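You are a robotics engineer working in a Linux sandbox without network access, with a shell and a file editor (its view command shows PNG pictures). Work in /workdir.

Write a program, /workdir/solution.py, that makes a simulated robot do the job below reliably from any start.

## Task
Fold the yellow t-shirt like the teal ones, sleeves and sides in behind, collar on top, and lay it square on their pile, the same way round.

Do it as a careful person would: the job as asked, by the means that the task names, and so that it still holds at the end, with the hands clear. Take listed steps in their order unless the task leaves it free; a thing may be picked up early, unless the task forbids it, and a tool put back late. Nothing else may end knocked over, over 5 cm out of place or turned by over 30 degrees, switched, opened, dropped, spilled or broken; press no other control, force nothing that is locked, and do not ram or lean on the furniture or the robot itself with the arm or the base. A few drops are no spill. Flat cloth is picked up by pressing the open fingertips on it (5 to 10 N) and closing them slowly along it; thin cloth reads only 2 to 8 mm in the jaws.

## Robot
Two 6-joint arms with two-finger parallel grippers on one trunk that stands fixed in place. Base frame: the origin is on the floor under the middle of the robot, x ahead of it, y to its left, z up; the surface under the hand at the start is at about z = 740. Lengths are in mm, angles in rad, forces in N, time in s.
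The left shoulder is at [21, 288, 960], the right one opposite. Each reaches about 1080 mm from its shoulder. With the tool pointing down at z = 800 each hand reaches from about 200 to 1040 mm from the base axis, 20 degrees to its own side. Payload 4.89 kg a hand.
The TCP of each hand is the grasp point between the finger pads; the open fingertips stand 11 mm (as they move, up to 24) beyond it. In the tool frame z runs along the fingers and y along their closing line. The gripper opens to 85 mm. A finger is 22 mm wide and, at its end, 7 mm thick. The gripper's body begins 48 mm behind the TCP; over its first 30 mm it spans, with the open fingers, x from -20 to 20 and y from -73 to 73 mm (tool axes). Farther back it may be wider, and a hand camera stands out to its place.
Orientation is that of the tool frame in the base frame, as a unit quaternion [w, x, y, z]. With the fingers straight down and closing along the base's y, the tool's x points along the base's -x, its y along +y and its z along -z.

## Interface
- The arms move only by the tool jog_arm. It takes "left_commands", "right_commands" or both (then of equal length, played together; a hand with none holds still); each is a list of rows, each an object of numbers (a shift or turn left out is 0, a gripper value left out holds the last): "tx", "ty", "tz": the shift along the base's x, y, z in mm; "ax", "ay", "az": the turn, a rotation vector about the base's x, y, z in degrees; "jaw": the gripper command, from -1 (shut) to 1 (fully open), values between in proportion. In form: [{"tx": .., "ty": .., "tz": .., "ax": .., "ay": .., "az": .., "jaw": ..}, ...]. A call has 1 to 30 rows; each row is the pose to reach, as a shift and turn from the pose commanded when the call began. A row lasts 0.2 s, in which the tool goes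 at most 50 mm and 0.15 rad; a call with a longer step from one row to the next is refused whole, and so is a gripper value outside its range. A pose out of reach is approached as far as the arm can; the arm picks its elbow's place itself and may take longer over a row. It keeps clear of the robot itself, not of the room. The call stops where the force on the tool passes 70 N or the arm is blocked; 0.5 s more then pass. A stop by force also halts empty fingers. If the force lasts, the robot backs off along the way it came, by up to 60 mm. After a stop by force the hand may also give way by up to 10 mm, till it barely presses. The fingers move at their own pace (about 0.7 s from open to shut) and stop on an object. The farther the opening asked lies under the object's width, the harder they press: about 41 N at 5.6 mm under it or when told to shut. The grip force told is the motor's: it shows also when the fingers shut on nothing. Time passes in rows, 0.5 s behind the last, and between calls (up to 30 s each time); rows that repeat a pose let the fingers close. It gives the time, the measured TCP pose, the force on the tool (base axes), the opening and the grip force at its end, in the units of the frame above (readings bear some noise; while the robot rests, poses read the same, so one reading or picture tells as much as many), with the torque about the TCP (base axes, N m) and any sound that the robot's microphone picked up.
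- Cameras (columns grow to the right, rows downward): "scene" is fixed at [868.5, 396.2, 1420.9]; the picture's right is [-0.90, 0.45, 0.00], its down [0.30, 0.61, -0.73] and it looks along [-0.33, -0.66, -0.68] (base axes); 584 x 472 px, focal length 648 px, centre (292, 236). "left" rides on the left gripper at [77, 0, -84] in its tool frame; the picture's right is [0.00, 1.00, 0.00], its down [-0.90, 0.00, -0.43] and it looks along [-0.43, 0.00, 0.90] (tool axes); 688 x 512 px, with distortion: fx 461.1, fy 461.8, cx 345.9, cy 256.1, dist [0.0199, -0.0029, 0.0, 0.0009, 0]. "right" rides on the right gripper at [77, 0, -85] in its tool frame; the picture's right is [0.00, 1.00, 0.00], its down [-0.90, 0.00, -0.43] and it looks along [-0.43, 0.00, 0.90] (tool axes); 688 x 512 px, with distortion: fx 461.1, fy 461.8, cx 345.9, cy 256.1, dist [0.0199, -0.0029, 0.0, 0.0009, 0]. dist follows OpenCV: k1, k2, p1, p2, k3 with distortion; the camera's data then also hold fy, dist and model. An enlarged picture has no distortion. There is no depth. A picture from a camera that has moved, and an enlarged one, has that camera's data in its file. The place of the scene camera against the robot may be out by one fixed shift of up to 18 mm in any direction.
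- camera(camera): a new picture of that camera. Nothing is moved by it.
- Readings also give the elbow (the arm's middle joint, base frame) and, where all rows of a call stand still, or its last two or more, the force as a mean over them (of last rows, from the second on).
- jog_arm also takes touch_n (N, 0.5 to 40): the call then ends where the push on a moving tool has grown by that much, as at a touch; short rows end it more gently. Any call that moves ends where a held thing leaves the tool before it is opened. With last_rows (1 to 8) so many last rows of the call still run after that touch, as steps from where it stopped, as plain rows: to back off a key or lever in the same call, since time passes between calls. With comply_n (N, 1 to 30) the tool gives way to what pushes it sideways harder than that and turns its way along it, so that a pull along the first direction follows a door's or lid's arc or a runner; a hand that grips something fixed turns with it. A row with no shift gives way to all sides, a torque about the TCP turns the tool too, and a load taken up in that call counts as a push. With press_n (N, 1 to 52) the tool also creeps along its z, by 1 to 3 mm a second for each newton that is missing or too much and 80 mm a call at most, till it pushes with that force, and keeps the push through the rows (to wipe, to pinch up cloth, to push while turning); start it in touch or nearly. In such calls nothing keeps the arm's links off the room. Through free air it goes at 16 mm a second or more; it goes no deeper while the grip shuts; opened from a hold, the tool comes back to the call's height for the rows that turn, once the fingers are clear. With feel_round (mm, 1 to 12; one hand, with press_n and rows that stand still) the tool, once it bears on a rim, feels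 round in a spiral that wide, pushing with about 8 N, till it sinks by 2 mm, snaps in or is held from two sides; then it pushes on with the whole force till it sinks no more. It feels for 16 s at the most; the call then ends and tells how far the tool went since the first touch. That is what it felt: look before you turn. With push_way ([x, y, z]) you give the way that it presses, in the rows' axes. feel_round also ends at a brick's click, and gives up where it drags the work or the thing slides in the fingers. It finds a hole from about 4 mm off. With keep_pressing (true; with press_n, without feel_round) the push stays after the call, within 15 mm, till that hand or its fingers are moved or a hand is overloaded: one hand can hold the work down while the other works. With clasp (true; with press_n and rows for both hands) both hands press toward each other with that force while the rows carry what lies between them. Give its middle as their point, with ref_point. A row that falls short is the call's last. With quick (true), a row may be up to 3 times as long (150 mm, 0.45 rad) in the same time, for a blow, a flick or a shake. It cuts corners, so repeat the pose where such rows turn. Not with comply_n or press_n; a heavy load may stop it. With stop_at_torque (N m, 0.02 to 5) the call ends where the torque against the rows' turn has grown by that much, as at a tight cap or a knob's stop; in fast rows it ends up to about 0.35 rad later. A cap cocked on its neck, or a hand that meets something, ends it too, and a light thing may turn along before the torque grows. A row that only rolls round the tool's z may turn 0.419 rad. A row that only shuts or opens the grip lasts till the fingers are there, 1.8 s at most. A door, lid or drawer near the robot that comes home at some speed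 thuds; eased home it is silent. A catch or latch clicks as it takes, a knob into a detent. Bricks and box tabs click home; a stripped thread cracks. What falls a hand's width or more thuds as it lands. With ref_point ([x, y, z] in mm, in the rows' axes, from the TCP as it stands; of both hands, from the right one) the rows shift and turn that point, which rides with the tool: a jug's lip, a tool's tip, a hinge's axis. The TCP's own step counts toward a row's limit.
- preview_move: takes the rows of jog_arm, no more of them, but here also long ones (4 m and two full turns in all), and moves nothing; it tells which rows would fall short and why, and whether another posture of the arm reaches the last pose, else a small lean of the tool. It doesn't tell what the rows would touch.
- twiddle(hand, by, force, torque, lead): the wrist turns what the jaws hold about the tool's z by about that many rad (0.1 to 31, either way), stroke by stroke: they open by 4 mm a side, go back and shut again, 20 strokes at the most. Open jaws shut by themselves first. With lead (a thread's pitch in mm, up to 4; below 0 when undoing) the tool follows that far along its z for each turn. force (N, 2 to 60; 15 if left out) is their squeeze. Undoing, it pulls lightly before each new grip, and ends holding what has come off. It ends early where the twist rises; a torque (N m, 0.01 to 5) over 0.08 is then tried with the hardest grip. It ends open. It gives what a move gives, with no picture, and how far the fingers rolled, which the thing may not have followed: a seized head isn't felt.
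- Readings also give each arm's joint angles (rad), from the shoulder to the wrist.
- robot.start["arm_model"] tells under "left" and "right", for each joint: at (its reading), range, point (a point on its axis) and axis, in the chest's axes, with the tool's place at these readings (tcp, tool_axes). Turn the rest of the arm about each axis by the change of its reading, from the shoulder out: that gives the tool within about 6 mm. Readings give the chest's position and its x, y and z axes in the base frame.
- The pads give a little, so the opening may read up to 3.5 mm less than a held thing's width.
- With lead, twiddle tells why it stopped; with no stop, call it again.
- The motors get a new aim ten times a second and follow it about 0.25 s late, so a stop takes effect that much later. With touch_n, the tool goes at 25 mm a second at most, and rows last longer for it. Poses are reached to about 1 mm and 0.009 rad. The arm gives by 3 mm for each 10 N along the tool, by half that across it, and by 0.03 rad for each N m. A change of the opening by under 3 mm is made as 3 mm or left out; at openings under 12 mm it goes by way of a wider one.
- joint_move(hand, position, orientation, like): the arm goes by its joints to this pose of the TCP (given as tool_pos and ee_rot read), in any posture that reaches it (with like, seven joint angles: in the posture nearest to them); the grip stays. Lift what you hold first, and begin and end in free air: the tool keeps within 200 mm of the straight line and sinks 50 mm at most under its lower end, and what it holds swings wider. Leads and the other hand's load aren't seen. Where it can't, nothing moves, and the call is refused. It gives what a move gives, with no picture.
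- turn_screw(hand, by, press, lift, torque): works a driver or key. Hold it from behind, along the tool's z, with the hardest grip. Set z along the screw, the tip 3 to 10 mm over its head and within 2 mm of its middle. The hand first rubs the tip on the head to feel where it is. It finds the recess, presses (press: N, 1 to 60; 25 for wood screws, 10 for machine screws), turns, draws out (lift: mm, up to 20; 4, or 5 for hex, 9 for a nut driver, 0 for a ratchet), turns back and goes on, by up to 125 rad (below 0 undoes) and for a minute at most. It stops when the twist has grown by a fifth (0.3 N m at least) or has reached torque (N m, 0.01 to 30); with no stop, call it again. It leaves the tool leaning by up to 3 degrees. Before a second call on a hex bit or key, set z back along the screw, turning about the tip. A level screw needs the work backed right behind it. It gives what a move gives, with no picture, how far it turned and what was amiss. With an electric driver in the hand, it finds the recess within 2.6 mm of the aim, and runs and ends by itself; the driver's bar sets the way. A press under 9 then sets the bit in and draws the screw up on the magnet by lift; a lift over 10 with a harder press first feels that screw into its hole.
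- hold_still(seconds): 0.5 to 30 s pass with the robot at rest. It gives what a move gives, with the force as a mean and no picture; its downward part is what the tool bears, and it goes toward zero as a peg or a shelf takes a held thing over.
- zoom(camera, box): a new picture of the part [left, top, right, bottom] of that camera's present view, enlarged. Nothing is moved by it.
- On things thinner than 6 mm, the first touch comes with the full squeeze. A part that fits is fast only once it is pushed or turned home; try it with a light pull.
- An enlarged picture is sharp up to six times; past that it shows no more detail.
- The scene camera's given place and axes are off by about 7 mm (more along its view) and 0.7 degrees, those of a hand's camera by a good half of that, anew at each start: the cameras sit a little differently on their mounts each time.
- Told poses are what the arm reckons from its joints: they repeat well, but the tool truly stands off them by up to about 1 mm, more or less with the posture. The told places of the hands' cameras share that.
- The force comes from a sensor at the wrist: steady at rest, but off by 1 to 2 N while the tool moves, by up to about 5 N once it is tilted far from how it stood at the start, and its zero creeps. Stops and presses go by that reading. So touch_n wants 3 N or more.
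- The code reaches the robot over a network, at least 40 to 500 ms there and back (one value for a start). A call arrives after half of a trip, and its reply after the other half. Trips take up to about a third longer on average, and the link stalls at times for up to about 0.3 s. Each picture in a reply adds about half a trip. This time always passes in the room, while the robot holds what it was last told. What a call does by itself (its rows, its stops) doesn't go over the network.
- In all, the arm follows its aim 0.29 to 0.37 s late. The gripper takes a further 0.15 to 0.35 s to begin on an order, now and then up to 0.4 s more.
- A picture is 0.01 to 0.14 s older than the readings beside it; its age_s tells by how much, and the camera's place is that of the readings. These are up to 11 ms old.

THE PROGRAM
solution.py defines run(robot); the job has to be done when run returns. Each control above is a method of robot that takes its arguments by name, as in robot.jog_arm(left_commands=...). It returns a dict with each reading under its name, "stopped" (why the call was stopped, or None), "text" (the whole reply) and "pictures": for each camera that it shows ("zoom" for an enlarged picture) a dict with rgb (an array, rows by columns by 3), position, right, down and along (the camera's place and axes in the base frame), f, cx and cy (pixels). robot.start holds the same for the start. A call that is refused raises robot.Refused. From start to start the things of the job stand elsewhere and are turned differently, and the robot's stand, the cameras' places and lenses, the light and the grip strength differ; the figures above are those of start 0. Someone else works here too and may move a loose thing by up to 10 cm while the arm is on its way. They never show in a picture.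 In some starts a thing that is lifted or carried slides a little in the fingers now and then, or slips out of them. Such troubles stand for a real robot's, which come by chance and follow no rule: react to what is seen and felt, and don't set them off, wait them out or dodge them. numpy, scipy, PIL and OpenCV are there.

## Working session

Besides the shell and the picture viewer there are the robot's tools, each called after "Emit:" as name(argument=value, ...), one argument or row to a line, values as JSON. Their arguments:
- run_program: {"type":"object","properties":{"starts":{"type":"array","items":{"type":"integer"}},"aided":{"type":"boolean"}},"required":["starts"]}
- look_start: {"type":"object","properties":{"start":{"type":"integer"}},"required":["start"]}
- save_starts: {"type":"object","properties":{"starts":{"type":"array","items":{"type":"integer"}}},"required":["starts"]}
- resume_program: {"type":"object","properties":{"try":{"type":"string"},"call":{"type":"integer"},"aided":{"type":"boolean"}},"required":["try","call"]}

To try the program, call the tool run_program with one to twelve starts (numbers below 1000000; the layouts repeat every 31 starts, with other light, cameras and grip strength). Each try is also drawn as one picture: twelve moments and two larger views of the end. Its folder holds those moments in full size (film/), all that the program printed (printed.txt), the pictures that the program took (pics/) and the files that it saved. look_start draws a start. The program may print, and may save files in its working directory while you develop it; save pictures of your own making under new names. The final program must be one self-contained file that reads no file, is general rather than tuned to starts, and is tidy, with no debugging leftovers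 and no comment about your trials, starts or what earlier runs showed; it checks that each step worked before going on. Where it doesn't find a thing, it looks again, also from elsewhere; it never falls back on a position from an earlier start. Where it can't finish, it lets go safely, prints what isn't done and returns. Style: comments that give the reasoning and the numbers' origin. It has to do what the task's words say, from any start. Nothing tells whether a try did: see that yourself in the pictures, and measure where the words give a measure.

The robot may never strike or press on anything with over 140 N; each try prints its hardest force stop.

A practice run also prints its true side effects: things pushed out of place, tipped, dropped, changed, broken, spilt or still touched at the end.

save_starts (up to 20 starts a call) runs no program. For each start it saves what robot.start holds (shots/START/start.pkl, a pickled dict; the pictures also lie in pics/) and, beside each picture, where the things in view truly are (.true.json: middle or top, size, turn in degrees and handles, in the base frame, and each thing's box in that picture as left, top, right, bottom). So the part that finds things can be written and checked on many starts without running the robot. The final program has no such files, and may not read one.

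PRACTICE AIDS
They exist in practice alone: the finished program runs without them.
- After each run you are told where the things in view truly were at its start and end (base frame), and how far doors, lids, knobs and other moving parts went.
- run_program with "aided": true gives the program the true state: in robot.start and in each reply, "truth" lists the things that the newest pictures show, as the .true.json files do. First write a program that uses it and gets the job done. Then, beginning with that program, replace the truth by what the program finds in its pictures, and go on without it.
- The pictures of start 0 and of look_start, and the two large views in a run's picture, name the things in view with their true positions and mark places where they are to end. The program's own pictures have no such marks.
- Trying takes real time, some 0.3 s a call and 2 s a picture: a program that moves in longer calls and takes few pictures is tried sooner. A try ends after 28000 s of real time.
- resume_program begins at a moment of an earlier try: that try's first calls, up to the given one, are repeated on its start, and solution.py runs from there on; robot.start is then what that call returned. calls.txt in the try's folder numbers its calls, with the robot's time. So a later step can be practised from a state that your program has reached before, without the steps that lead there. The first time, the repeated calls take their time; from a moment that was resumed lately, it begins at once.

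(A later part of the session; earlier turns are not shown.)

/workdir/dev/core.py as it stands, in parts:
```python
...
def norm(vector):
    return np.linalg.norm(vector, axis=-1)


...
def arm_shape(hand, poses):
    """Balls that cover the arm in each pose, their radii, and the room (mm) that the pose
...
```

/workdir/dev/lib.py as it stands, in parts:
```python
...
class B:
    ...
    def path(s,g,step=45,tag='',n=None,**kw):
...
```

View /tmp/a.png

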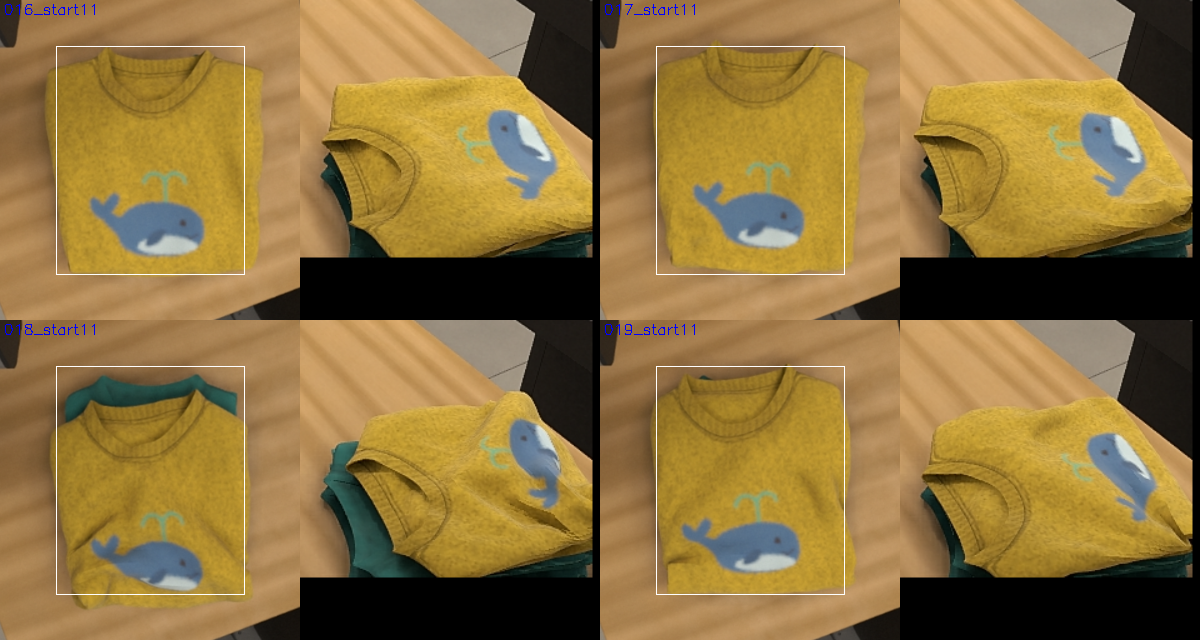

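```bash
cd /workdir; for n in 27 42 30; do echo == $n; head -1 runs/016_start$n/log.txt; sed -n '/^spread/,$p' runs/016_start$n/log.txt | cut -c1-260; done; echo; grep -v "jog\|hem?" runs/016_start30/log.txt | cut -c1-200;  grep -v "jog\|hem?" runs/016_start14/log.txt | cut -c1-200 | head -22
```

```text
== 27
{'scene': 1, 'hover': 1, 'sgap': 60, 'below': 60, 'short': 10}
spread [593. -46. 740.  -1. 268.   0.] face up True room 13.78 [array([727., -49., 740.,  -1.,   0.,  -0.]), array([459., -44., 740.,  -1.,   0.,  -0.])]
   jog 83.8 l [728 -48 785  -1   0   0] F[-0.5, -0.5, 0.0] w29.6 r [460 -44 784  -1   0   0] F[0.5, 0.0, 0.2] w30.4 
   jog 85.2 l [727 -49 747  -1   0   0] F[0.6, -0.2, 0.2] w29.6 r [459 -45 747  -1   0   0] F[0.1, 0.3, 0.2] w30.4 
   jog 92.4 l [728 -49 743  -1   1   0] F[0.2, -0.4, 7.2] w4.9 r [460 -44 742  -1   0   0] F[-1.3, -0.6, 7.1] w4.6 
   jog 95.6 l [ 638    4 1199   26    0    0] F[-0.1, -0.2, 0.0] w4.2 r [ 398 -117 1199   27    0    0] F[-0.2, 0.6, -1.0] w4.2 
   jog 97.2 l [ 652   10 1198   26   -1    0] F[0.2, 0.6, 0.6] w0.0 r [ 384 -123 1199   27    0    0] F[-0.2, 0.2, -0.7] w4.2 stopped in row 2 (right hand): the force on the tool changed by as much as was asked; the commanded pose now lies on the row's line, a
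SETBACK a hand holds no cloth
== 42
{'scene': 1, 'hover': 1}
spread [529. -36. 740.   3. 278.   0.] face up True room 20.85 [array([668., -30., 740.,   3.,   0.,   0.]), array([390., -43., 740.,   3.,   0.,   0.])]
   jog 94.4 l [668 -29 785   3   0   0] F[-0.1, 0.2, 1.0] w30.4 r [391 -43 785   3   0   0] F[0.1, -0.3, 0.3] w30.4 
   jog 96.8 l [668 -30 747   3   0   0] F[-0.1, 0.6, 0.5] w30.4 r [391 -43 747   3   0   0] F[-0.3, -0.2, 1.0] w30.4 
   jog 103.9 l [668 -31 743   3   0  -1] F[0.8, -0.4, 7.6] w5.5 r [391 -43 742   3   0   0] F[-0.3, 0.9, 8.3] w3.5 
   jog 107.3 l [ 582  -11 1198   26    0    0] F[-0.2, 0.2, 0.4] w3.5 r [ 332 -134 1200   26    0    0] F[0.3, 0.2, -0.4] w3.1 
   jog 109.3 l [ 609    2 1199   26    0    0] F[-0.4, 0.6, -0.9] w3.5 r [ 306 -147 1199   26    0    0] F[0.4, 0.1, 0.3] w0.0 stopped in row 2 (right hand): the held thing left the tool; the commanded pose is now the measured one
SETBACK a hand holds no cloth
== 30
{'scene': 1, 'hover': 1, 'tilt': 35, 'below': 42, 'sgap': 60}

{'scene': 1, 'hover': 1, 'tilt': 35, 'below': 42, 'sgap': 60}
benches ((73.27), array([ 840., -100.]), 180.0, array([ 0., 73.,  0.,  0.,  0.])) ((73.79), array([ 780., -160.]), 170.0, array([ 1., 73.,  0.,  0.,  0.]))
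bench [ 840. -100.] 180.0
pile [415.36 294.40] 2.46 213.73 176.46
shirt [750.  -0.] 28531 True
open [687.37  89.01] [817.63 -80.05] room 12.23 to [ 580. -100.] -100.0 [array([687.,  89., 740., -52.,   0.,  -0.]), array([818., -80., 740., -52.,   0.,  -0.])]
stretch 213.57 510.65
lay room 10.27 [array([ 291., -359.,  754.,  -10.,  -10.,  -10.]), array([ 763., -442.,  754.,  -10.,   -0.,   -0.])]
Traceback (most recent call last): |   File "solution.py", line 1009, in run |     Job(robot).run() |     ~~~~~~~~~~~~~~^^ |   File "solution.py", line 984, in run |     shirt = self.find_shirt() |   
{'scene': 1, 'hover': 1, 'tilt': 25, 'below': 40, 'lean': 0}
benches ((93.40), array([ 780., -180.]), 180.0, array([16., 73.,  5.,  0.,  0.])) ((104.31), array([ 780., -240.]), 170.0, array([20., 73.,  0.,  0., 11.]))
bench [ 780. -180.] 180.0
pile [508.33 218.25      ] 23.14 220.67 182.25
shirt [802. -45.] 29852 True
open [744.73  50.75] [ 867.29 -130.92] room 11.31 to [540.   0.] -90.0 [array([745.,  51., 740., -56.,   0.,  -0.]), array([ 867., -131.,  740.,  -56.,    0.,   -0.])]
stretch 220.02 465.12
lay room 7.37 [array([ 323., -305.,  754.,   -0.,   -0.,   -0.]), array([ 757., -305.,  754.,    0.,   -0.,   -0.])]
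shirt [ 564. -175.] 104040 False
spread [562. -37. 740.   1. 274.   0.] face up True room 12.76 [array([699., -36., 740.,   1.,   0.,   0.]), array([425., -39., 740.,   1.,   0.,   0.])]
stretch 274.82 317.95
lay room 15.13 [array([762., -37., 754.,  90., -14.,   0.]), array([ 762., -323.,  754.,   90.,  -40.,    0.])]
shirt [ 543. -158.] 124189 True
body [299. 285. 275. 277. 280. 282. 284. 287. 291. 293. 296. 299. 302. 306. 351. 355. 362.] 406.35 124189.42
spread [704. -99. 740. 106. 279.   0.] face up False room 12.76 [array([665.,  35., 740., 106.,  -0.,   0.]), array([ 744., -233.,  740.,  106.,   -0.,    0.])]
stretch 279.41 315.98
lay room 14.80 [array([762., -38., 754.,  90., -14.,   0.]), array([ 762., -322.,  754.,   90.,  -40.,    0.])]
shirt [ 569. -207.] 139307 True
body [319. 319. 319. 320. 320. 321. 321. 322. 322. 322. 323. 323. 323. 323. 324. 324. 324.] 438.64 139307.47
frame [ 783.66 -191.98] 183.29
grips (24, (142.91)) [349.02 183.29]
fold [[[768.0, -336.0], [761.0, -222.0]], [[446.0, -395.0], [436.0, -225.0]]] right 0 15.93 [array([ 446., -395.,  740.,    3.,    0.,    0.]), array([ 436., -225.,  760.,    3.,    0.,   -0.]), array
```

```bash
cd /workdir; python - <<'E'
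import glob,cv2,numpy as np,os
rows=[]
for n in (27,42,30):
    fs=sorted(glob.glob(f'runs/016_start{n}/pics/*.png'))[-4:]+[sorted(glob.glob(f'runs/016_start{n}/film/*'))[-1]]
    ims=[]
    for f in fs:
        im=cv2.resize(cv2.imread(f),(400,300),interpolation=cv2.INTER_AREA); cv2.putText(im,f'{n} '+os.path.basename(f),(3,14),0,0.5,(0,0,255),1); ims.append(im)
    rows.append(np.hstack(ims))
cv2.imwrite('/tmp/a.png',np.vstack(rows))
E
```

```text
(no output)
```

View /tmp/a.png

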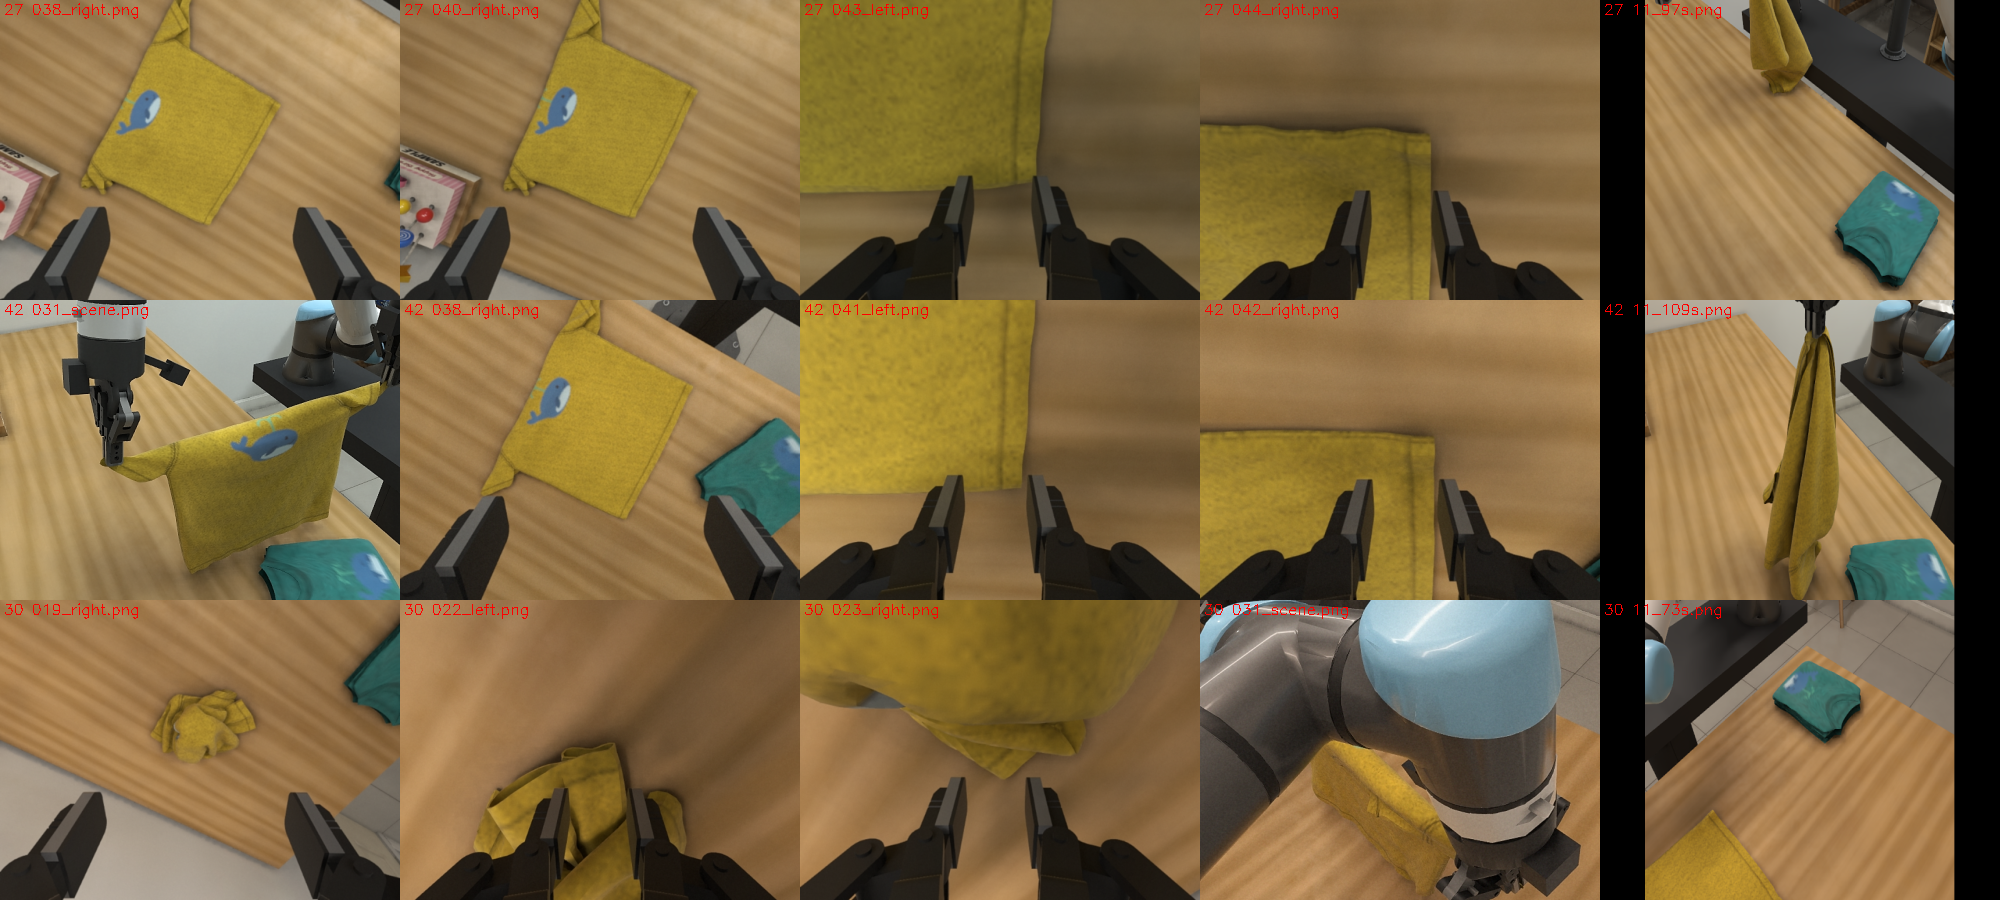

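```bash
cd /workdir; tail -8 runs/016_start30/log.txt | cut -c1-1500; echo; grep -h "reach" runs/016_start*/log.txt | cut -c1-250; cat dev/dry.py; cat dev/bt.py; cat dev/lib.py
```

```text
stretch 213.57 510.65
lay room 10.27 [array([ 291., -359.,  754.,  -10.,  -10.,  -10.]), array([ 763., -442.,  754.,  -10.,   -0.,   -0.])]
   jog 63.9 l [ 351  -19 1061  -10    0    0] F[1.2, 0.2, 0.5] w3.2 r [ 823 -102 1061  -10   10   10] F[-1.2, -0.3, 0.6] w3.6 
   jog 68.1 l [ 292 -358  754  -10  -10  -10] F[0.2, 0.2, 0.2] w3.2 r [ 763 -442  754  -10    0    0] F[-1.1, 0.9, -0.4] w3.6 
   jog 70.3 l [ 292 -358  754  -10  -10  -10] F[-1.1, 0.3, 0.4] w23.2 r [ 763 -442  754  -10    0    0] F[-0.5, 0.7, -0.2] w23.6 
   jog 71.4 l [ 300 -350  814  -10  -10  -10] F[0.5, -0.4, -0.5] w23.2 r [ 763 -442  813  -10    0    0] F[-0.2, 0.3, -0.8] w23.6 
   jog 73.2 l [ 300 -350  888  -10  -10  -10] F[0.2, -0.5, 0.9] w85.1 r [ 763 -442  900  -10    0    0] F[-0.4, 0.3, -0.7] w85.1  left hand out of reach, approached as far as the arm can
Traceback (most recent call last): |   File "solution.py", line 1009, in run |     Job(robot).run() |     ~~~~~~~~~~~~~~^^ |   File "solution.py", line 984, in run |     shirt = self.find_shirt() |   File "solution.py", line 798, in find_shirt |     shirt = self.look(self.spot, yaw).shirt() |             ~~~~~~~~~^^^^^^^^^^^^^^^^ |   File "solution.py", line 772, in look |     self.arms.travel({**PARK, hand: pose}, opening=85) |     ~~~~~~~~~~~~~~~~^^^^^^^^^^^^^^^^^^^^^^^^^^^^^^^^^^ |   File "solution.py", line 299, in travel |     self.follow({h: path[1:] for h, path in best[1].items()}, opening=opening) |     ~~~~~~~~~~~^^^^^^^^^^^^^^^^^^^^^^^^^^^^^^^^^^^^^^^^^^^^^^^^^^^^^^^^^^^^^^^ |   File "solution.py", line 263, in follow |     raise Setback("a hand fell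 short of its path") | <run_path>.Setback: a hand fell short of its path | 

   jog 279.4 l [ 379 -148  836  -87   25    2] F[-0.4, -2.2, -1.4] w50.4 r [ 387 -293  859   93   25    1] F[-0.5, 0.4, 0.3] w50.4  right hand out of reach, approached as far as the arm can
   jog 73.2 l [ 300 -350  888  -10  -10  -10] F[0.2, -0.5, 0.9] w85.1 r [ 763 -442  900  -10    0    0] F[-0.4, 0.3, -0.7] w85.1  left hand out of reach, approached as far as the arm can
   jog 227.9 l [297 411 824 -84  -9   0] F[0.7, -0.7, 0.1] w6.5 r [317 261 828  96  25   3] F[-0.5, 1.5, -0.2] w6.8  left hand out of reach, approached as far as the arm can right hand out of reach, approached as far as the arm can
import sys,os,time; sys.path.insert(0,'/workdir/dev')
import core; from core import *; from data import D; from fake import Fake; from lib import loadpic
def pic(f):
    p=loadpic('/workdir/runs/'+f); return {k:np.array(v) if isinstance(v,list) else v for k,v in p.items()}
def moved(p,o,h,o2,h2):
    R=Rotation.from_rotvec([0,0,h2-h],degrees=True); q=dict(p)
    q['position']=R.apply(p['position']-at(o,0))+at(o2,0)
    for k in ('right','down','along'): q[k]=R.apply(p[k])
    return q
LAID=(pic('006_start62/pics/013_right.png'),[744,-259],182); FLAT=(pic('007_start31/pics/016_right.png'),[400,-275],1); STRIP=(pic('007_start31/pics/048_right.png'),[398,-275],1)
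def dry(n,par={},verbose=False):
    core.P.clear(); core.P.update(par)
    core.note=(lambda *a: print(*a)) if verbose else (lambda *a: a[0] in('stack','spread','open','lay room','fold','SETBACK') and print('   ',str(a).replace('array','').replace('np.float64','').replace('\n','')[:230]))
    d=D(n); f=Fake(n); j=Job(f); S=dict(pic=d['heap'],q=list(d['survey']))
    def shot(c):
        if S['q']: return View(S['q'].pop(0))
        return View(d['pile'] if S.get('pile') else S['pic'])
    j.shot=shot
    fp=j.find_pile
    def find_pile(): S['pile']=1; fp(); S['pile']=0
    j.find_pile=find_pile
    j.check_hold=lambda h:None
    po=core.plan_opening
    def plan_opening(*a):
        r=po(*a); S['pic']=moved(*LAID,r[4],r[5]); return r
    core.plan_opening=plan_opening
    sp=j.spread
    def spread(*a): sp(*a); S['pic']=moved(*FLAT,j.bench.origin,j.bench.heading)
    j.spread=spread
    to=j.turn_over
    def turn_over(*a): to(*a); S['pic']=moved(*STRIP,j.bench.origin,j.bench.heading)
    j.turn_over=turn_over
    def stretch(e):
        s=between(*(j.arms.pose(h)[:2] for h in HANDS)); s[4]=e+25
        j.arms.follow({h:[np.r_[hand_point(s,h),j.arms.pose(h)[2:]]] for h in HANDS}); return e
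    j.stretch=stretch
    t=time.time()
    try: j.run()
    finally: core.plan_opening=po
    print(n,'worst',round(f.worst),'robot s',round(f.t),'cpu',round(time.time()-t),flush=True)
if __name__=='__main__':
    for n in eval(sys.argv[1]): dry(n,eval(sys.argv[2]) if len(sys.argv)>2 else {},len(sys.argv)>3)
import sys,time; sys.path.insert(0,'/workdir/dev')
from core import *; from data import *; import core
for n in eval(sys.argv[1]):
    core.note=lambda *a:print(n,*[(round(e[0]),e[1].tolist(),e[2],e[3].tolist()) for e in a[1:]],flush=True)
    choose_bench(TableMap([View(p) for p in D(n)['survey']]))
import numpy as np, time, pickle, os, json, cv2
from scipy.spatial.transform import Rotation as Rot
H=('left','right')
def quat2R(q): return Rot.from_quat([q[1],q[2],q[3],q[0]])
DOWN=Rot.from_quat([0,1,0,0])
def ori(yaw,pitch=0,roll=0):
    "pitch>0: fingers point back toward the camera side"
    return Rot.from_euler('z',yaw,degrees=True)*Rot.from_euler('y',pitch,degrees=True)*Rot.from_euler('x',roll,degrees=True)*DOWN
def jaw(w): return float(np.clip(w/42.5-1,-1,1))
def row(d,rv,j=None):
    r=dict(zip(['tx','ty','tz','ax','ay','az'],map(float,np.r_[d,np.degrees(rv)])))
    if j is not None: r['jaw']=jaw(j)
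    return r
class B:
    def __init__(s,robot):
        s.r=robot; s.last=robot.start; s.t0=time.time()
        if 'left_tool_pos' not in s.last: s.last=robot.hold_still(seconds=0.5)
    def pose(s,h): return np.array(s.last[h+'_tool_pos']),quat2R(s.last[h+'_ee_rot'])
    def jog(s,tag='',**kw):
        t=time.time(); s.last=L=s.r.jog_arm(**kw)
        print(f"{tag} t={L['clock']} real {time.time()-t:.0f}",*[f"{h[0]} {np.round(L[h+'_tool_pos']).astype(int)} F{L[h+'_ft_force']} w{L[h+'_width']}" for h in H if h+'_commands' in kw],L['stopped'] or '',*[f'{k}:{v}' for k,v in L.items() if 'reach' in k or 'sound' in k],flush=True)
        return L
    def path(s,g,step=45,tag='',n=None,**kw):
        "g: hand -> list of (pos, rot or None, width or None); equal length"
        P={h:[(*s.pose(h),None)] for h in g}
        for h in g:
            for w in g[h]:
                w=tuple(w)+(None,)*(3-len(w))
                P[h].append((P[h][-1][0] if w[0] is None else np.array(w[0],float),P[h][-1][1] if w[1] is None else w[1],w[2]))
        rows={h:[] for h in g}; K=len(next(iter(P.values())))
        for k in range(1,K):
            m=n or 1
            st=step[k-1] if isinstance(step,(list,tuple)) else step
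            for h in g:
                a,b=P[h][k-1],P[h][k]
                m=max(m,int(np.ceil(np.linalg.norm(b[0]-a[0])/st)),int(np.ceil((b[1]*a[1].inv()).magnitude()/(0.42 if kw.get('quick') else 0.14))))
            for h in g:
                a,b=P[h][k-1],P[h][k]; rv=(b[1]*a[1].inv()).as_rotvec()
                for i in range(1,m+1):
                    rows[h].append((a[0]+(b[0]-a[0])*i/m,Rot.from_rotvec(rv*i/m)*a[1],b[2]))
        N=len(next(iter(rows.values())))
        for i in range(0,N,30):
            c={}
            for h in g:
                p0,R0=s.pose(h) if i==0 else rows[h][i-1][:2]
                c[h+'_commands']=[row(p-p0,(R*R0.inv()).as_rotvec(),w) for p,R,w in rows[h][i:i+30]]
            L=s.jog(tag,**c,**kw)
            if L['stopped']: break
        return L
    def move(s,step=45,tag='',left=None,right=None,**kw):
        return s.path({h:[v] for h,v in zip(H,(left,right)) if v is not None},step,tag,**kw)
    def cam(s,c):
        r=s.r.camera(camera=c); s.truth=r.get('truth'); return r['pictures'][c]
    def tr(s):
        for t in (s.last.get('truth') or []):
            if 'yellow' in t['name']: print('   truth',t['own_corners'],'neck',t['neck'],'open',t['lies_open'])
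    def pinch(s,hands,w0,f=7,n=10):
        c={h+'_commands':[row(np.zeros(3),np.zeros(3),w) for w in [w0]*3+list(np.linspace(w0,0,n+1)[1:])+[0,0]] for h in hands}
        return s.jog('pinch',press_n=f,**c)
def project(p,X):
    d=np.asarray(X,float)-np.array(p['position']); z=d@np.array(p['along']); z=np.where(z>1,z,np.nan)
    x=d@np.array(p['right'])/z; y=d@np.array(p['down'])/z
    if 'dist' in p:
        k1,k2,p1,p2,k3=p['dist']; r=x*x+y*y; r=np.where(r<2,r,np.nan); g=1+r*(k1+r*(k2+r*k3))
        x,y=x*g+2*p1*x*y+p2*(r+2*x*x),y*g+p1*(r+2*y*y)+2*p2*x*y
    return np.stack([p['cx']+p['f']*x,p['cy']+p.get('fy',p['f'])*y],-1)
def loadpic(f):
    p=json.load(open(f[:-4]+'.json')); p['rgb']=cv2.imread(f)[:,:,::-1].copy(); return p
def ortho(p,z=742,box=(150,1200,-1000,800),res=2):
    "rows: x from far to near; columns: y from left to right"
    xs=np.arange(box[1],box[0],-res); ys=np.arange(box[3],box[2],-res)
    X=np.stack([*np.meshgrid(xs,ys,indexing='ij'),np.full((len(xs),len(ys)),z)],-1)
    uv=np.nan_to_num(project(p,X),nan=-9).astype(np.float32)
    return cv2.remap(p['rgb'],uv[...,0],uv[...,1],cv2.INTER_LINEAR)
def grid(im,box,res,st=100):
    im=im.copy()
    for x in range(int(np.ceil(box[0]/st))*st,int(box[1]),st):
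        r=int((box[1]-x)/res); cv2.line(im,(0,r),(12,r),(255,255,255),1); cv2.putText(im,str(x),(14,r+4),0,0.4,(255,255,255),1)
        for y in range(int(np.ceil(box[2]/st))*st,int(box[3]),st):
            c=int((box[3]-y)/res); cv2.circle(im,(c,r),1,(255,255,255),-1)
    for y in range(int(np.ceil(box[2]/st))*st,int(box[3]),st):
        c=int((box[3]-y)/res); cv2.putText(im,str(y),(c-14,12),0,0.4,(255,255,255),1)
    return im
def startno(): return int(os.getcwd().split('start')[-1].split('_')[0])
def yellow(L):
    for t in (L.get('truth') or []):
        if 'yellow' in t['name']: return t
def close(b,hands,w0,f=7,n=3):
    c={h+'_commands':[row(np.zeros(3),np.zeros(3),w) for w in [w0]*3+list(np.linspace(w0,0,n+1)[1:])] for h in hands}
    return b.jog('pinch',press_n=f,**c)
BASE={'left':np.array([60,420,960.]),'right':np.array([60,-420,960.])}; INW={'left':-1,'right':1}
UP=np.array([0,0,1.])
def unit(a): return np.array([np.cos(np.radians(a)),np.sin(np.radians(a)),0])
def arm(h,p,R):
    "returns slack (mm to full stretch), capsules"
    p=np.asarray(p,float); M=R.as_matrix(); z=M[:,2]; w2=p-242*z; d=w2-BASE[h]; r=max(np.hypot(*d[:2]),135)
    a=np.arctan2(d[1],d[0])-INW[h]*np.arcsin(134/r); f=np.array([np.cos(a),np.sin(a),0]); n=INW[h]*np.array([-f[1],f[0],0])
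    a5=np.cross(np.array([-f[1],f[0],0]),-z); a5/=np.linalg.norm(a5)+1e-9
    w1=w2-100*a5; e=w1-BASE[h]; u,v=e@f,e[2]; D=np.hypot(u,v); Dc=min(D,816.9)
    b=np.arctan2(v,u)+np.arccos(np.clip((425**2+Dc**2-392**2)/(2*425*Dc),-1,1)); el=BASE[h]+425*(np.cos(b)*f+np.sin(b)*UP)
    caps=[(BASE[h]+138*n,el+138*n,58),(el+170*n,el-30*n,60),(el+7*n,w1-127*n,45),(w1-170*n,w1,45),(w1-50*a5,w2,45),(w2-50*z,p-70*z,45),(p-60*z-45*M[:,1],p-60*z+45*M[:,1],28),(p-60*z,p+15*z,22),(p-110*z-50*M[:,0],p-110*z+90*M[:,0],28)]
    return 817-D,caps
def gap(c1,c2):
    t=np.linspace(0,1,14)[:,None]
    P=[np.array([a+(b-a)*t for a,b,r in c]) for c in (c1,c2)]; r=[np.array([x[2] for x in c]) for c in (c1,c2)]
    D=np.linalg.norm(P[0][:,None,:,None]-P[1][None,:,None,:],axis=-1).min((2,3))-r[0][:,None]-r[1][None]
    return D.min()
def lean(h,p,R,margin=20,axis=None):
    "tilt outward as little as reach needs"
    d=np.asarray(p,float)-BASE[h]; d[2]=0; d/=np.linalg.norm(d); ax=np.cross(d,UP)
    if axis is not None: ax=axis*np.sign(axis@ax)
    for t in range(0,70,2):
        Q=Rot.from_rotvec(ax*np.radians(t))*R
        if arm(h,p,Q)[0]>margin: break
    return Q
def P(p,z): return np.array([p[0],p[1],z],float)
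class X(B):
    def __init__(s,robot):
        super().__init__(robot); s.yaw={h:0 for h in H}
    def go(s,step=45,tag='',**g):
        "hand -> list of (pos, yaw or None, width)"
        kw={k:g.pop(k) for k in list(g) if k not in H}; G={}
        for h in g:
            G[h]=[]
            for w in g[h]:
                w=tuple(w)+(None,)*(3-len(w)); R=w[1]
                if not isinstance(R,Rot):
                    if R is not None: s.yaw[h]=R
                    R=lean(h,w[0],ori(s.yaw[h]))
                G[h].append((w[0],R,w[2]))
        return s.path(G,step,tag,**kw)
    def grab(s,w0=30,n=2,f=7,**g):
        G={}
        for h,(p,yaw) in g.items():
            s.yaw[h]=yaw; R=lean(h,P(p,768),ori(yaw),axis=unit(yaw+90)); z=R.apply([0,0,1]); tip=P(p,746+11*np.sqrt(1-z[2]**2))-23*z
            G[h]=[(tip+[0,0,50],R,w0),(tip,R)]
        s.path(G,[50,30],'to')
        c={h+'_commands':[row(np.zeros(3),np.zeros(3),w) for w in [w0]*2+list(np.linspace(w0,0,n+1)[1:])] for h in g}
        return s.jog('pinch',press_n=f,**c)
    def drop(s,hands=H,w=30,up=90):
        s.path({h:[(None,None,w),(s.pose(h)[0]+[0,0,up],)] for h in hands},tag='drop')
    def look(s,x=640,y=-300,away=(500,150,950)):
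        g=dict(right=[([x,y,1250],ori(0,15),85)])
        if away is not None: g['left']=[(away,0)]
        s.go(step=50,tag='look',**g); s.cam('right'); s.last['truth']=s.truth; s.tr()
        t=yellow(s.last); return np.array(t['own_corners'])
    def own(s): s.tr(); return np.array(yellow(s.last)['own_corners'])
```

```bash
cd /workdir; cat dev/cal.py dev/fit.py; cat > /tmp/t.py <<'E'
import sys; sys.path.insert(0,'/workdir/dev')
from core import *
def show(l,r):
    l,r=np.array([l],float),np.array([r],float)
    a,ra,ro=arm_shape('left',l); b,_,rb=arm_shape('right',r)
    D=norm(a[0][:,None]-b[0])-ra[:,None]-ra; i,j=np.unravel_index(D.argmin(),D.shape)
    print('own',ro.round(),rb.round(),'gap',D.min().round(),i,j)
show([300,-350,888,-10,-10,-10],[763,-442,900,-10,0,0])
show([300,-350,900,-10,-10,-10],[763,-442,900,-10,0,0])
show([379,-148,836,-87,25,2],[387,-293,859,93,25,1])
show([297,411,824,-84,-9,0],[317,261,828,96,25,3])
show([277,409,804,-84,-14,0],[293,259,804,96,40,4])
E
python /tmp/t.py; grep "^stack" runs/016_start58/log.txt; grep "^stack" runs/016_start14/log.txt
```

```text
import sys,re,pickle,glob; sys.path.insert(0,'/workdir/dev')
from core import *
S=[]  # (left, right, kind) kind 0: contact pose, 1: free pose
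for f in sorted(glob.glob('/workdir/runs/015_start*/cal.pkl')):
    for h,po,path,t in pickle.load(open(f,'rb')):
        pair=lambda p:(p,po) if h=='left' else (po,p)
        if 'every row' in t: S.append((*pair(path[-1]),1)); [S.append((*pair(p),2)) for p in path[-12:-1:3]]; continue
        parts=[x for x in t.split('\n') if 'fall short' in x]
        if len(parts)!=1 or not parts[0].startswith(h): continue
        m=re.search(r'\(row (\d+): ([^;]*); short by ([\d.]+) mm',parts[0])
        r=int(m[1])-4
        if r<1 or 'other arm' not in m[2]: continue
        d=path[1]-path[0]
        S.append((*pair(path[r]-d*min(float(m[3])-3,12)/12),0))
L=np.array([s[0] for s in S]);R=np.array([s[1] for s in S]);K=np.array([s[2] for s in S])
if __name__=='__main__':
    (a,rad,_),(b,_,_)=arm_shape('left',L),arm_shape('right',R)
    G=norm(a[:,:,None]-b[:,None])-rad[:,None]-rad
    g=G.min((1,2)); print(np.bincount(K))
    print('contact',np.percentile(g[K==0],[0,5,25,50,75,95,99,100]).round())
    print('free',np.percentile(g[K>0],[0,1,5,25]).round())
    names=np.repeat(['col','upper','elbow','fore','w1','w2','tool','body','cam','tips'],[4,9,4,9,4,5,7,3,5,2])
    import collections; C=collections.defaultdict(list)
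    for k in np.where(K==0)[0]:
        i,j=np.unravel_index(G[k].argmin(),G[k].shape); C[tuple(sorted((names[i],names[j])))].append(round(g[k]))
    for k,v in sorted(C.items(),key=lambda x:-len(x[1])): print(*k,len(v),np.percentile(v,[0,10,50,90,100]).round())
import sys; sys.path.insert(0,'/workdir/dev')
from cal import *
from scipy.optimize import least_squares
def frames(hand,poses):
    x, y, z = rotation(poses).as_matrix().transpose(2, 0, 1)
    base, tip = BASE[hand], poses[:, :3]
    wrist = tip - (TIP + WRIST_TO_TCP) * z
    out = wrist - base
    radius = np.maximum(norm(out[:, :2]), WRIST_OFFSET + 1)
    swing = np.arctan2(out[:, 1], out[:, 0]) - INWARD[hand] * np.arcsin(WRIST_OFFSET / radius)
    ahead = np.stack([np.cos(swing), np.sin(swing), 0 * swing], 1)
    across = np.cross(UP, ahead); side = INWARD[hand] * across
    link = np.cross(z, across); link /= norm(link)[:, None] + 1e-9
    knuckle = wrist - WRIST_LINK * link
    forward, rise = ((knuckle - base) * ahead).sum(1), knuckle[:, 2] - base[2]
    span = np.hypot(forward, rise)
    lift = np.arctan2(rise, forward) + np.arccos(np.clip((UPPER_ARM ** 2 + span ** 2 - FOREARM ** 2) / (2 * UPPER_ARM * span), -1, 1))
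    elbow = base + UPPER_ARM * (np.cos(lift)[:, None] * ahead + np.sin(lift)[:, None] * UP)
    return x,y,z,base,tip,wrist,side,link,knuckle,elbow
keep=K<2; L,R,K=L[keep],R[keep],K[keep]
F=[frames('left',L),frames('right',R)]
P0=dict(uo=138,ur=50,e1=150,e0=-30,er=62,fr=40,k0=170,k1=0,kr=42,l0=50,l1=0,lr=42,t0=50,t1=140,tr=38,g1=50,gr=25,by=30,bz=84,br=18,cz=115,c0=-20,c1=75,cr=18,tipr=12)
def shape(f,p):
    x,y,z,base,tip,wrist,side,link,knuckle,elbow=f
    parts=[(base+p['uo']*side,elbow+p['uo']*side,p['ur'],12),(elbow+p['e1']*side,elbow+p['e0']*side,p['er'],6),(elbow,knuckle-127*side,p['fr'],12),
      (knuckle-p['k0']*side,knuckle+p['k1']*side,p['kr'],6),(knuckle-p['l0']*link,wrist+p['l1']*link,p['lr'],5),(wrist-p['t0']*z,tip-p['t1']*z,p['tr'],8),
      (tip-p['t1']*z,tip-p['g1']*z,p['gr'],5),(tip-p['bz']*z-p['by']*y,tip-p['bz']*z+p['by']*y,p['br'],4),(tip-p['cz']*z+p['c0']*x,tip-p['cz']*z+p['c1']*x,p['cr'],6),(tip-50*z,tip-12*z,p['tipr'],3)]
    return np.concatenate([np.linspace(a,b,n,axis=1) for a,b,_,n in parts],1).astype(np.float32),np.concatenate([np.full(n,r) for *_,r,n in parts]).astype(np.float32)
def gaps(v):
    p=dict(zip(P0,v)); (a,r),(b,_)=shape(F[0],p),shape(F[1],p); c=a.mean(1,keepdims=True); a=a-c;b=b-c
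    d=np.sqrt(np.maximum((a*a).sum(2)[:,:,None]+(b*b).sum(2)[:,None]-2*a@b.transpose(0,2,1),0))
    return (d-r[:,None]-r).min((1,2)).astype(float)
v0=np.array(list(P0.values()),float)
def res(v):
    g=gaps(v); return np.r_[g[K==0],np.minimum(g[K==1],0),0.3*(v-v0)]
def jac(v):
    r=res(v); return np.stack([(res(v+0.7*e)-r)/0.7 for e in np.eye(len(v))],1)
s=least_squares(res,v0,jac,loss='soft_l1',f_scale=4,max_nfev=25); print(dict(zip(P0,s.x.round().tolist()))); g=gaps(s.x)
print('contact',np.percentile(g[K==0],[0,1,5,25,50,75,95,99,100]).round()); print('free',np.percentile(g[K>0],[0,1,5,25]).round())
T=np.array([[369,-102,940,0,0,0,791,-118,927,0,0,0],[282,-92,964,0,-3,-3,758,-109,952,0,0,0],[282,-65,1011,0,0,0,758,-75,1003,0,0,0],[314,-107,984,-10,-2,0,794,-201,976,-100,0,0],[300,-113,995,-10,0,0,771,-221,975,-100,0,0.]])
F=[frames('left',T[:,:6]),frames('right',T[:,6:])]; print(gaps(s.x))
own [118.] [184.] gap 11.0 35 10
own [115.] [184.] gap 3.0 35 13
own [122.] [-38.] gap 42.0 45 45
own [12.] [90.] gap 16.0 6 35
own [5.] [33.] gap -51.0 5 34
stack [ 532. -111.  740.   79.  151.    0.] room 4.75 [array([ 547.,  -36.,  740., -101.,   -0.,   -0.]), array([277., 409., 804., -84., -14.,   0.]), array([ 517., -185.,  740.,   79.,    0.,    0.]), array([293., 258., 804.,  96.,  20.,   2.])]
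stack [ 382. -220.  740.   93.  145.    0.] room 30.39 [array([ 378., -148.,  740.,  -87.,    0.,   -0.]), array([548., 314., 804., -67., -37., -16.]), array([ 387., -293.,  740.,   93.,   -0.,    0.]), array([605., 181., 804., 113., -10., -10.])]
```

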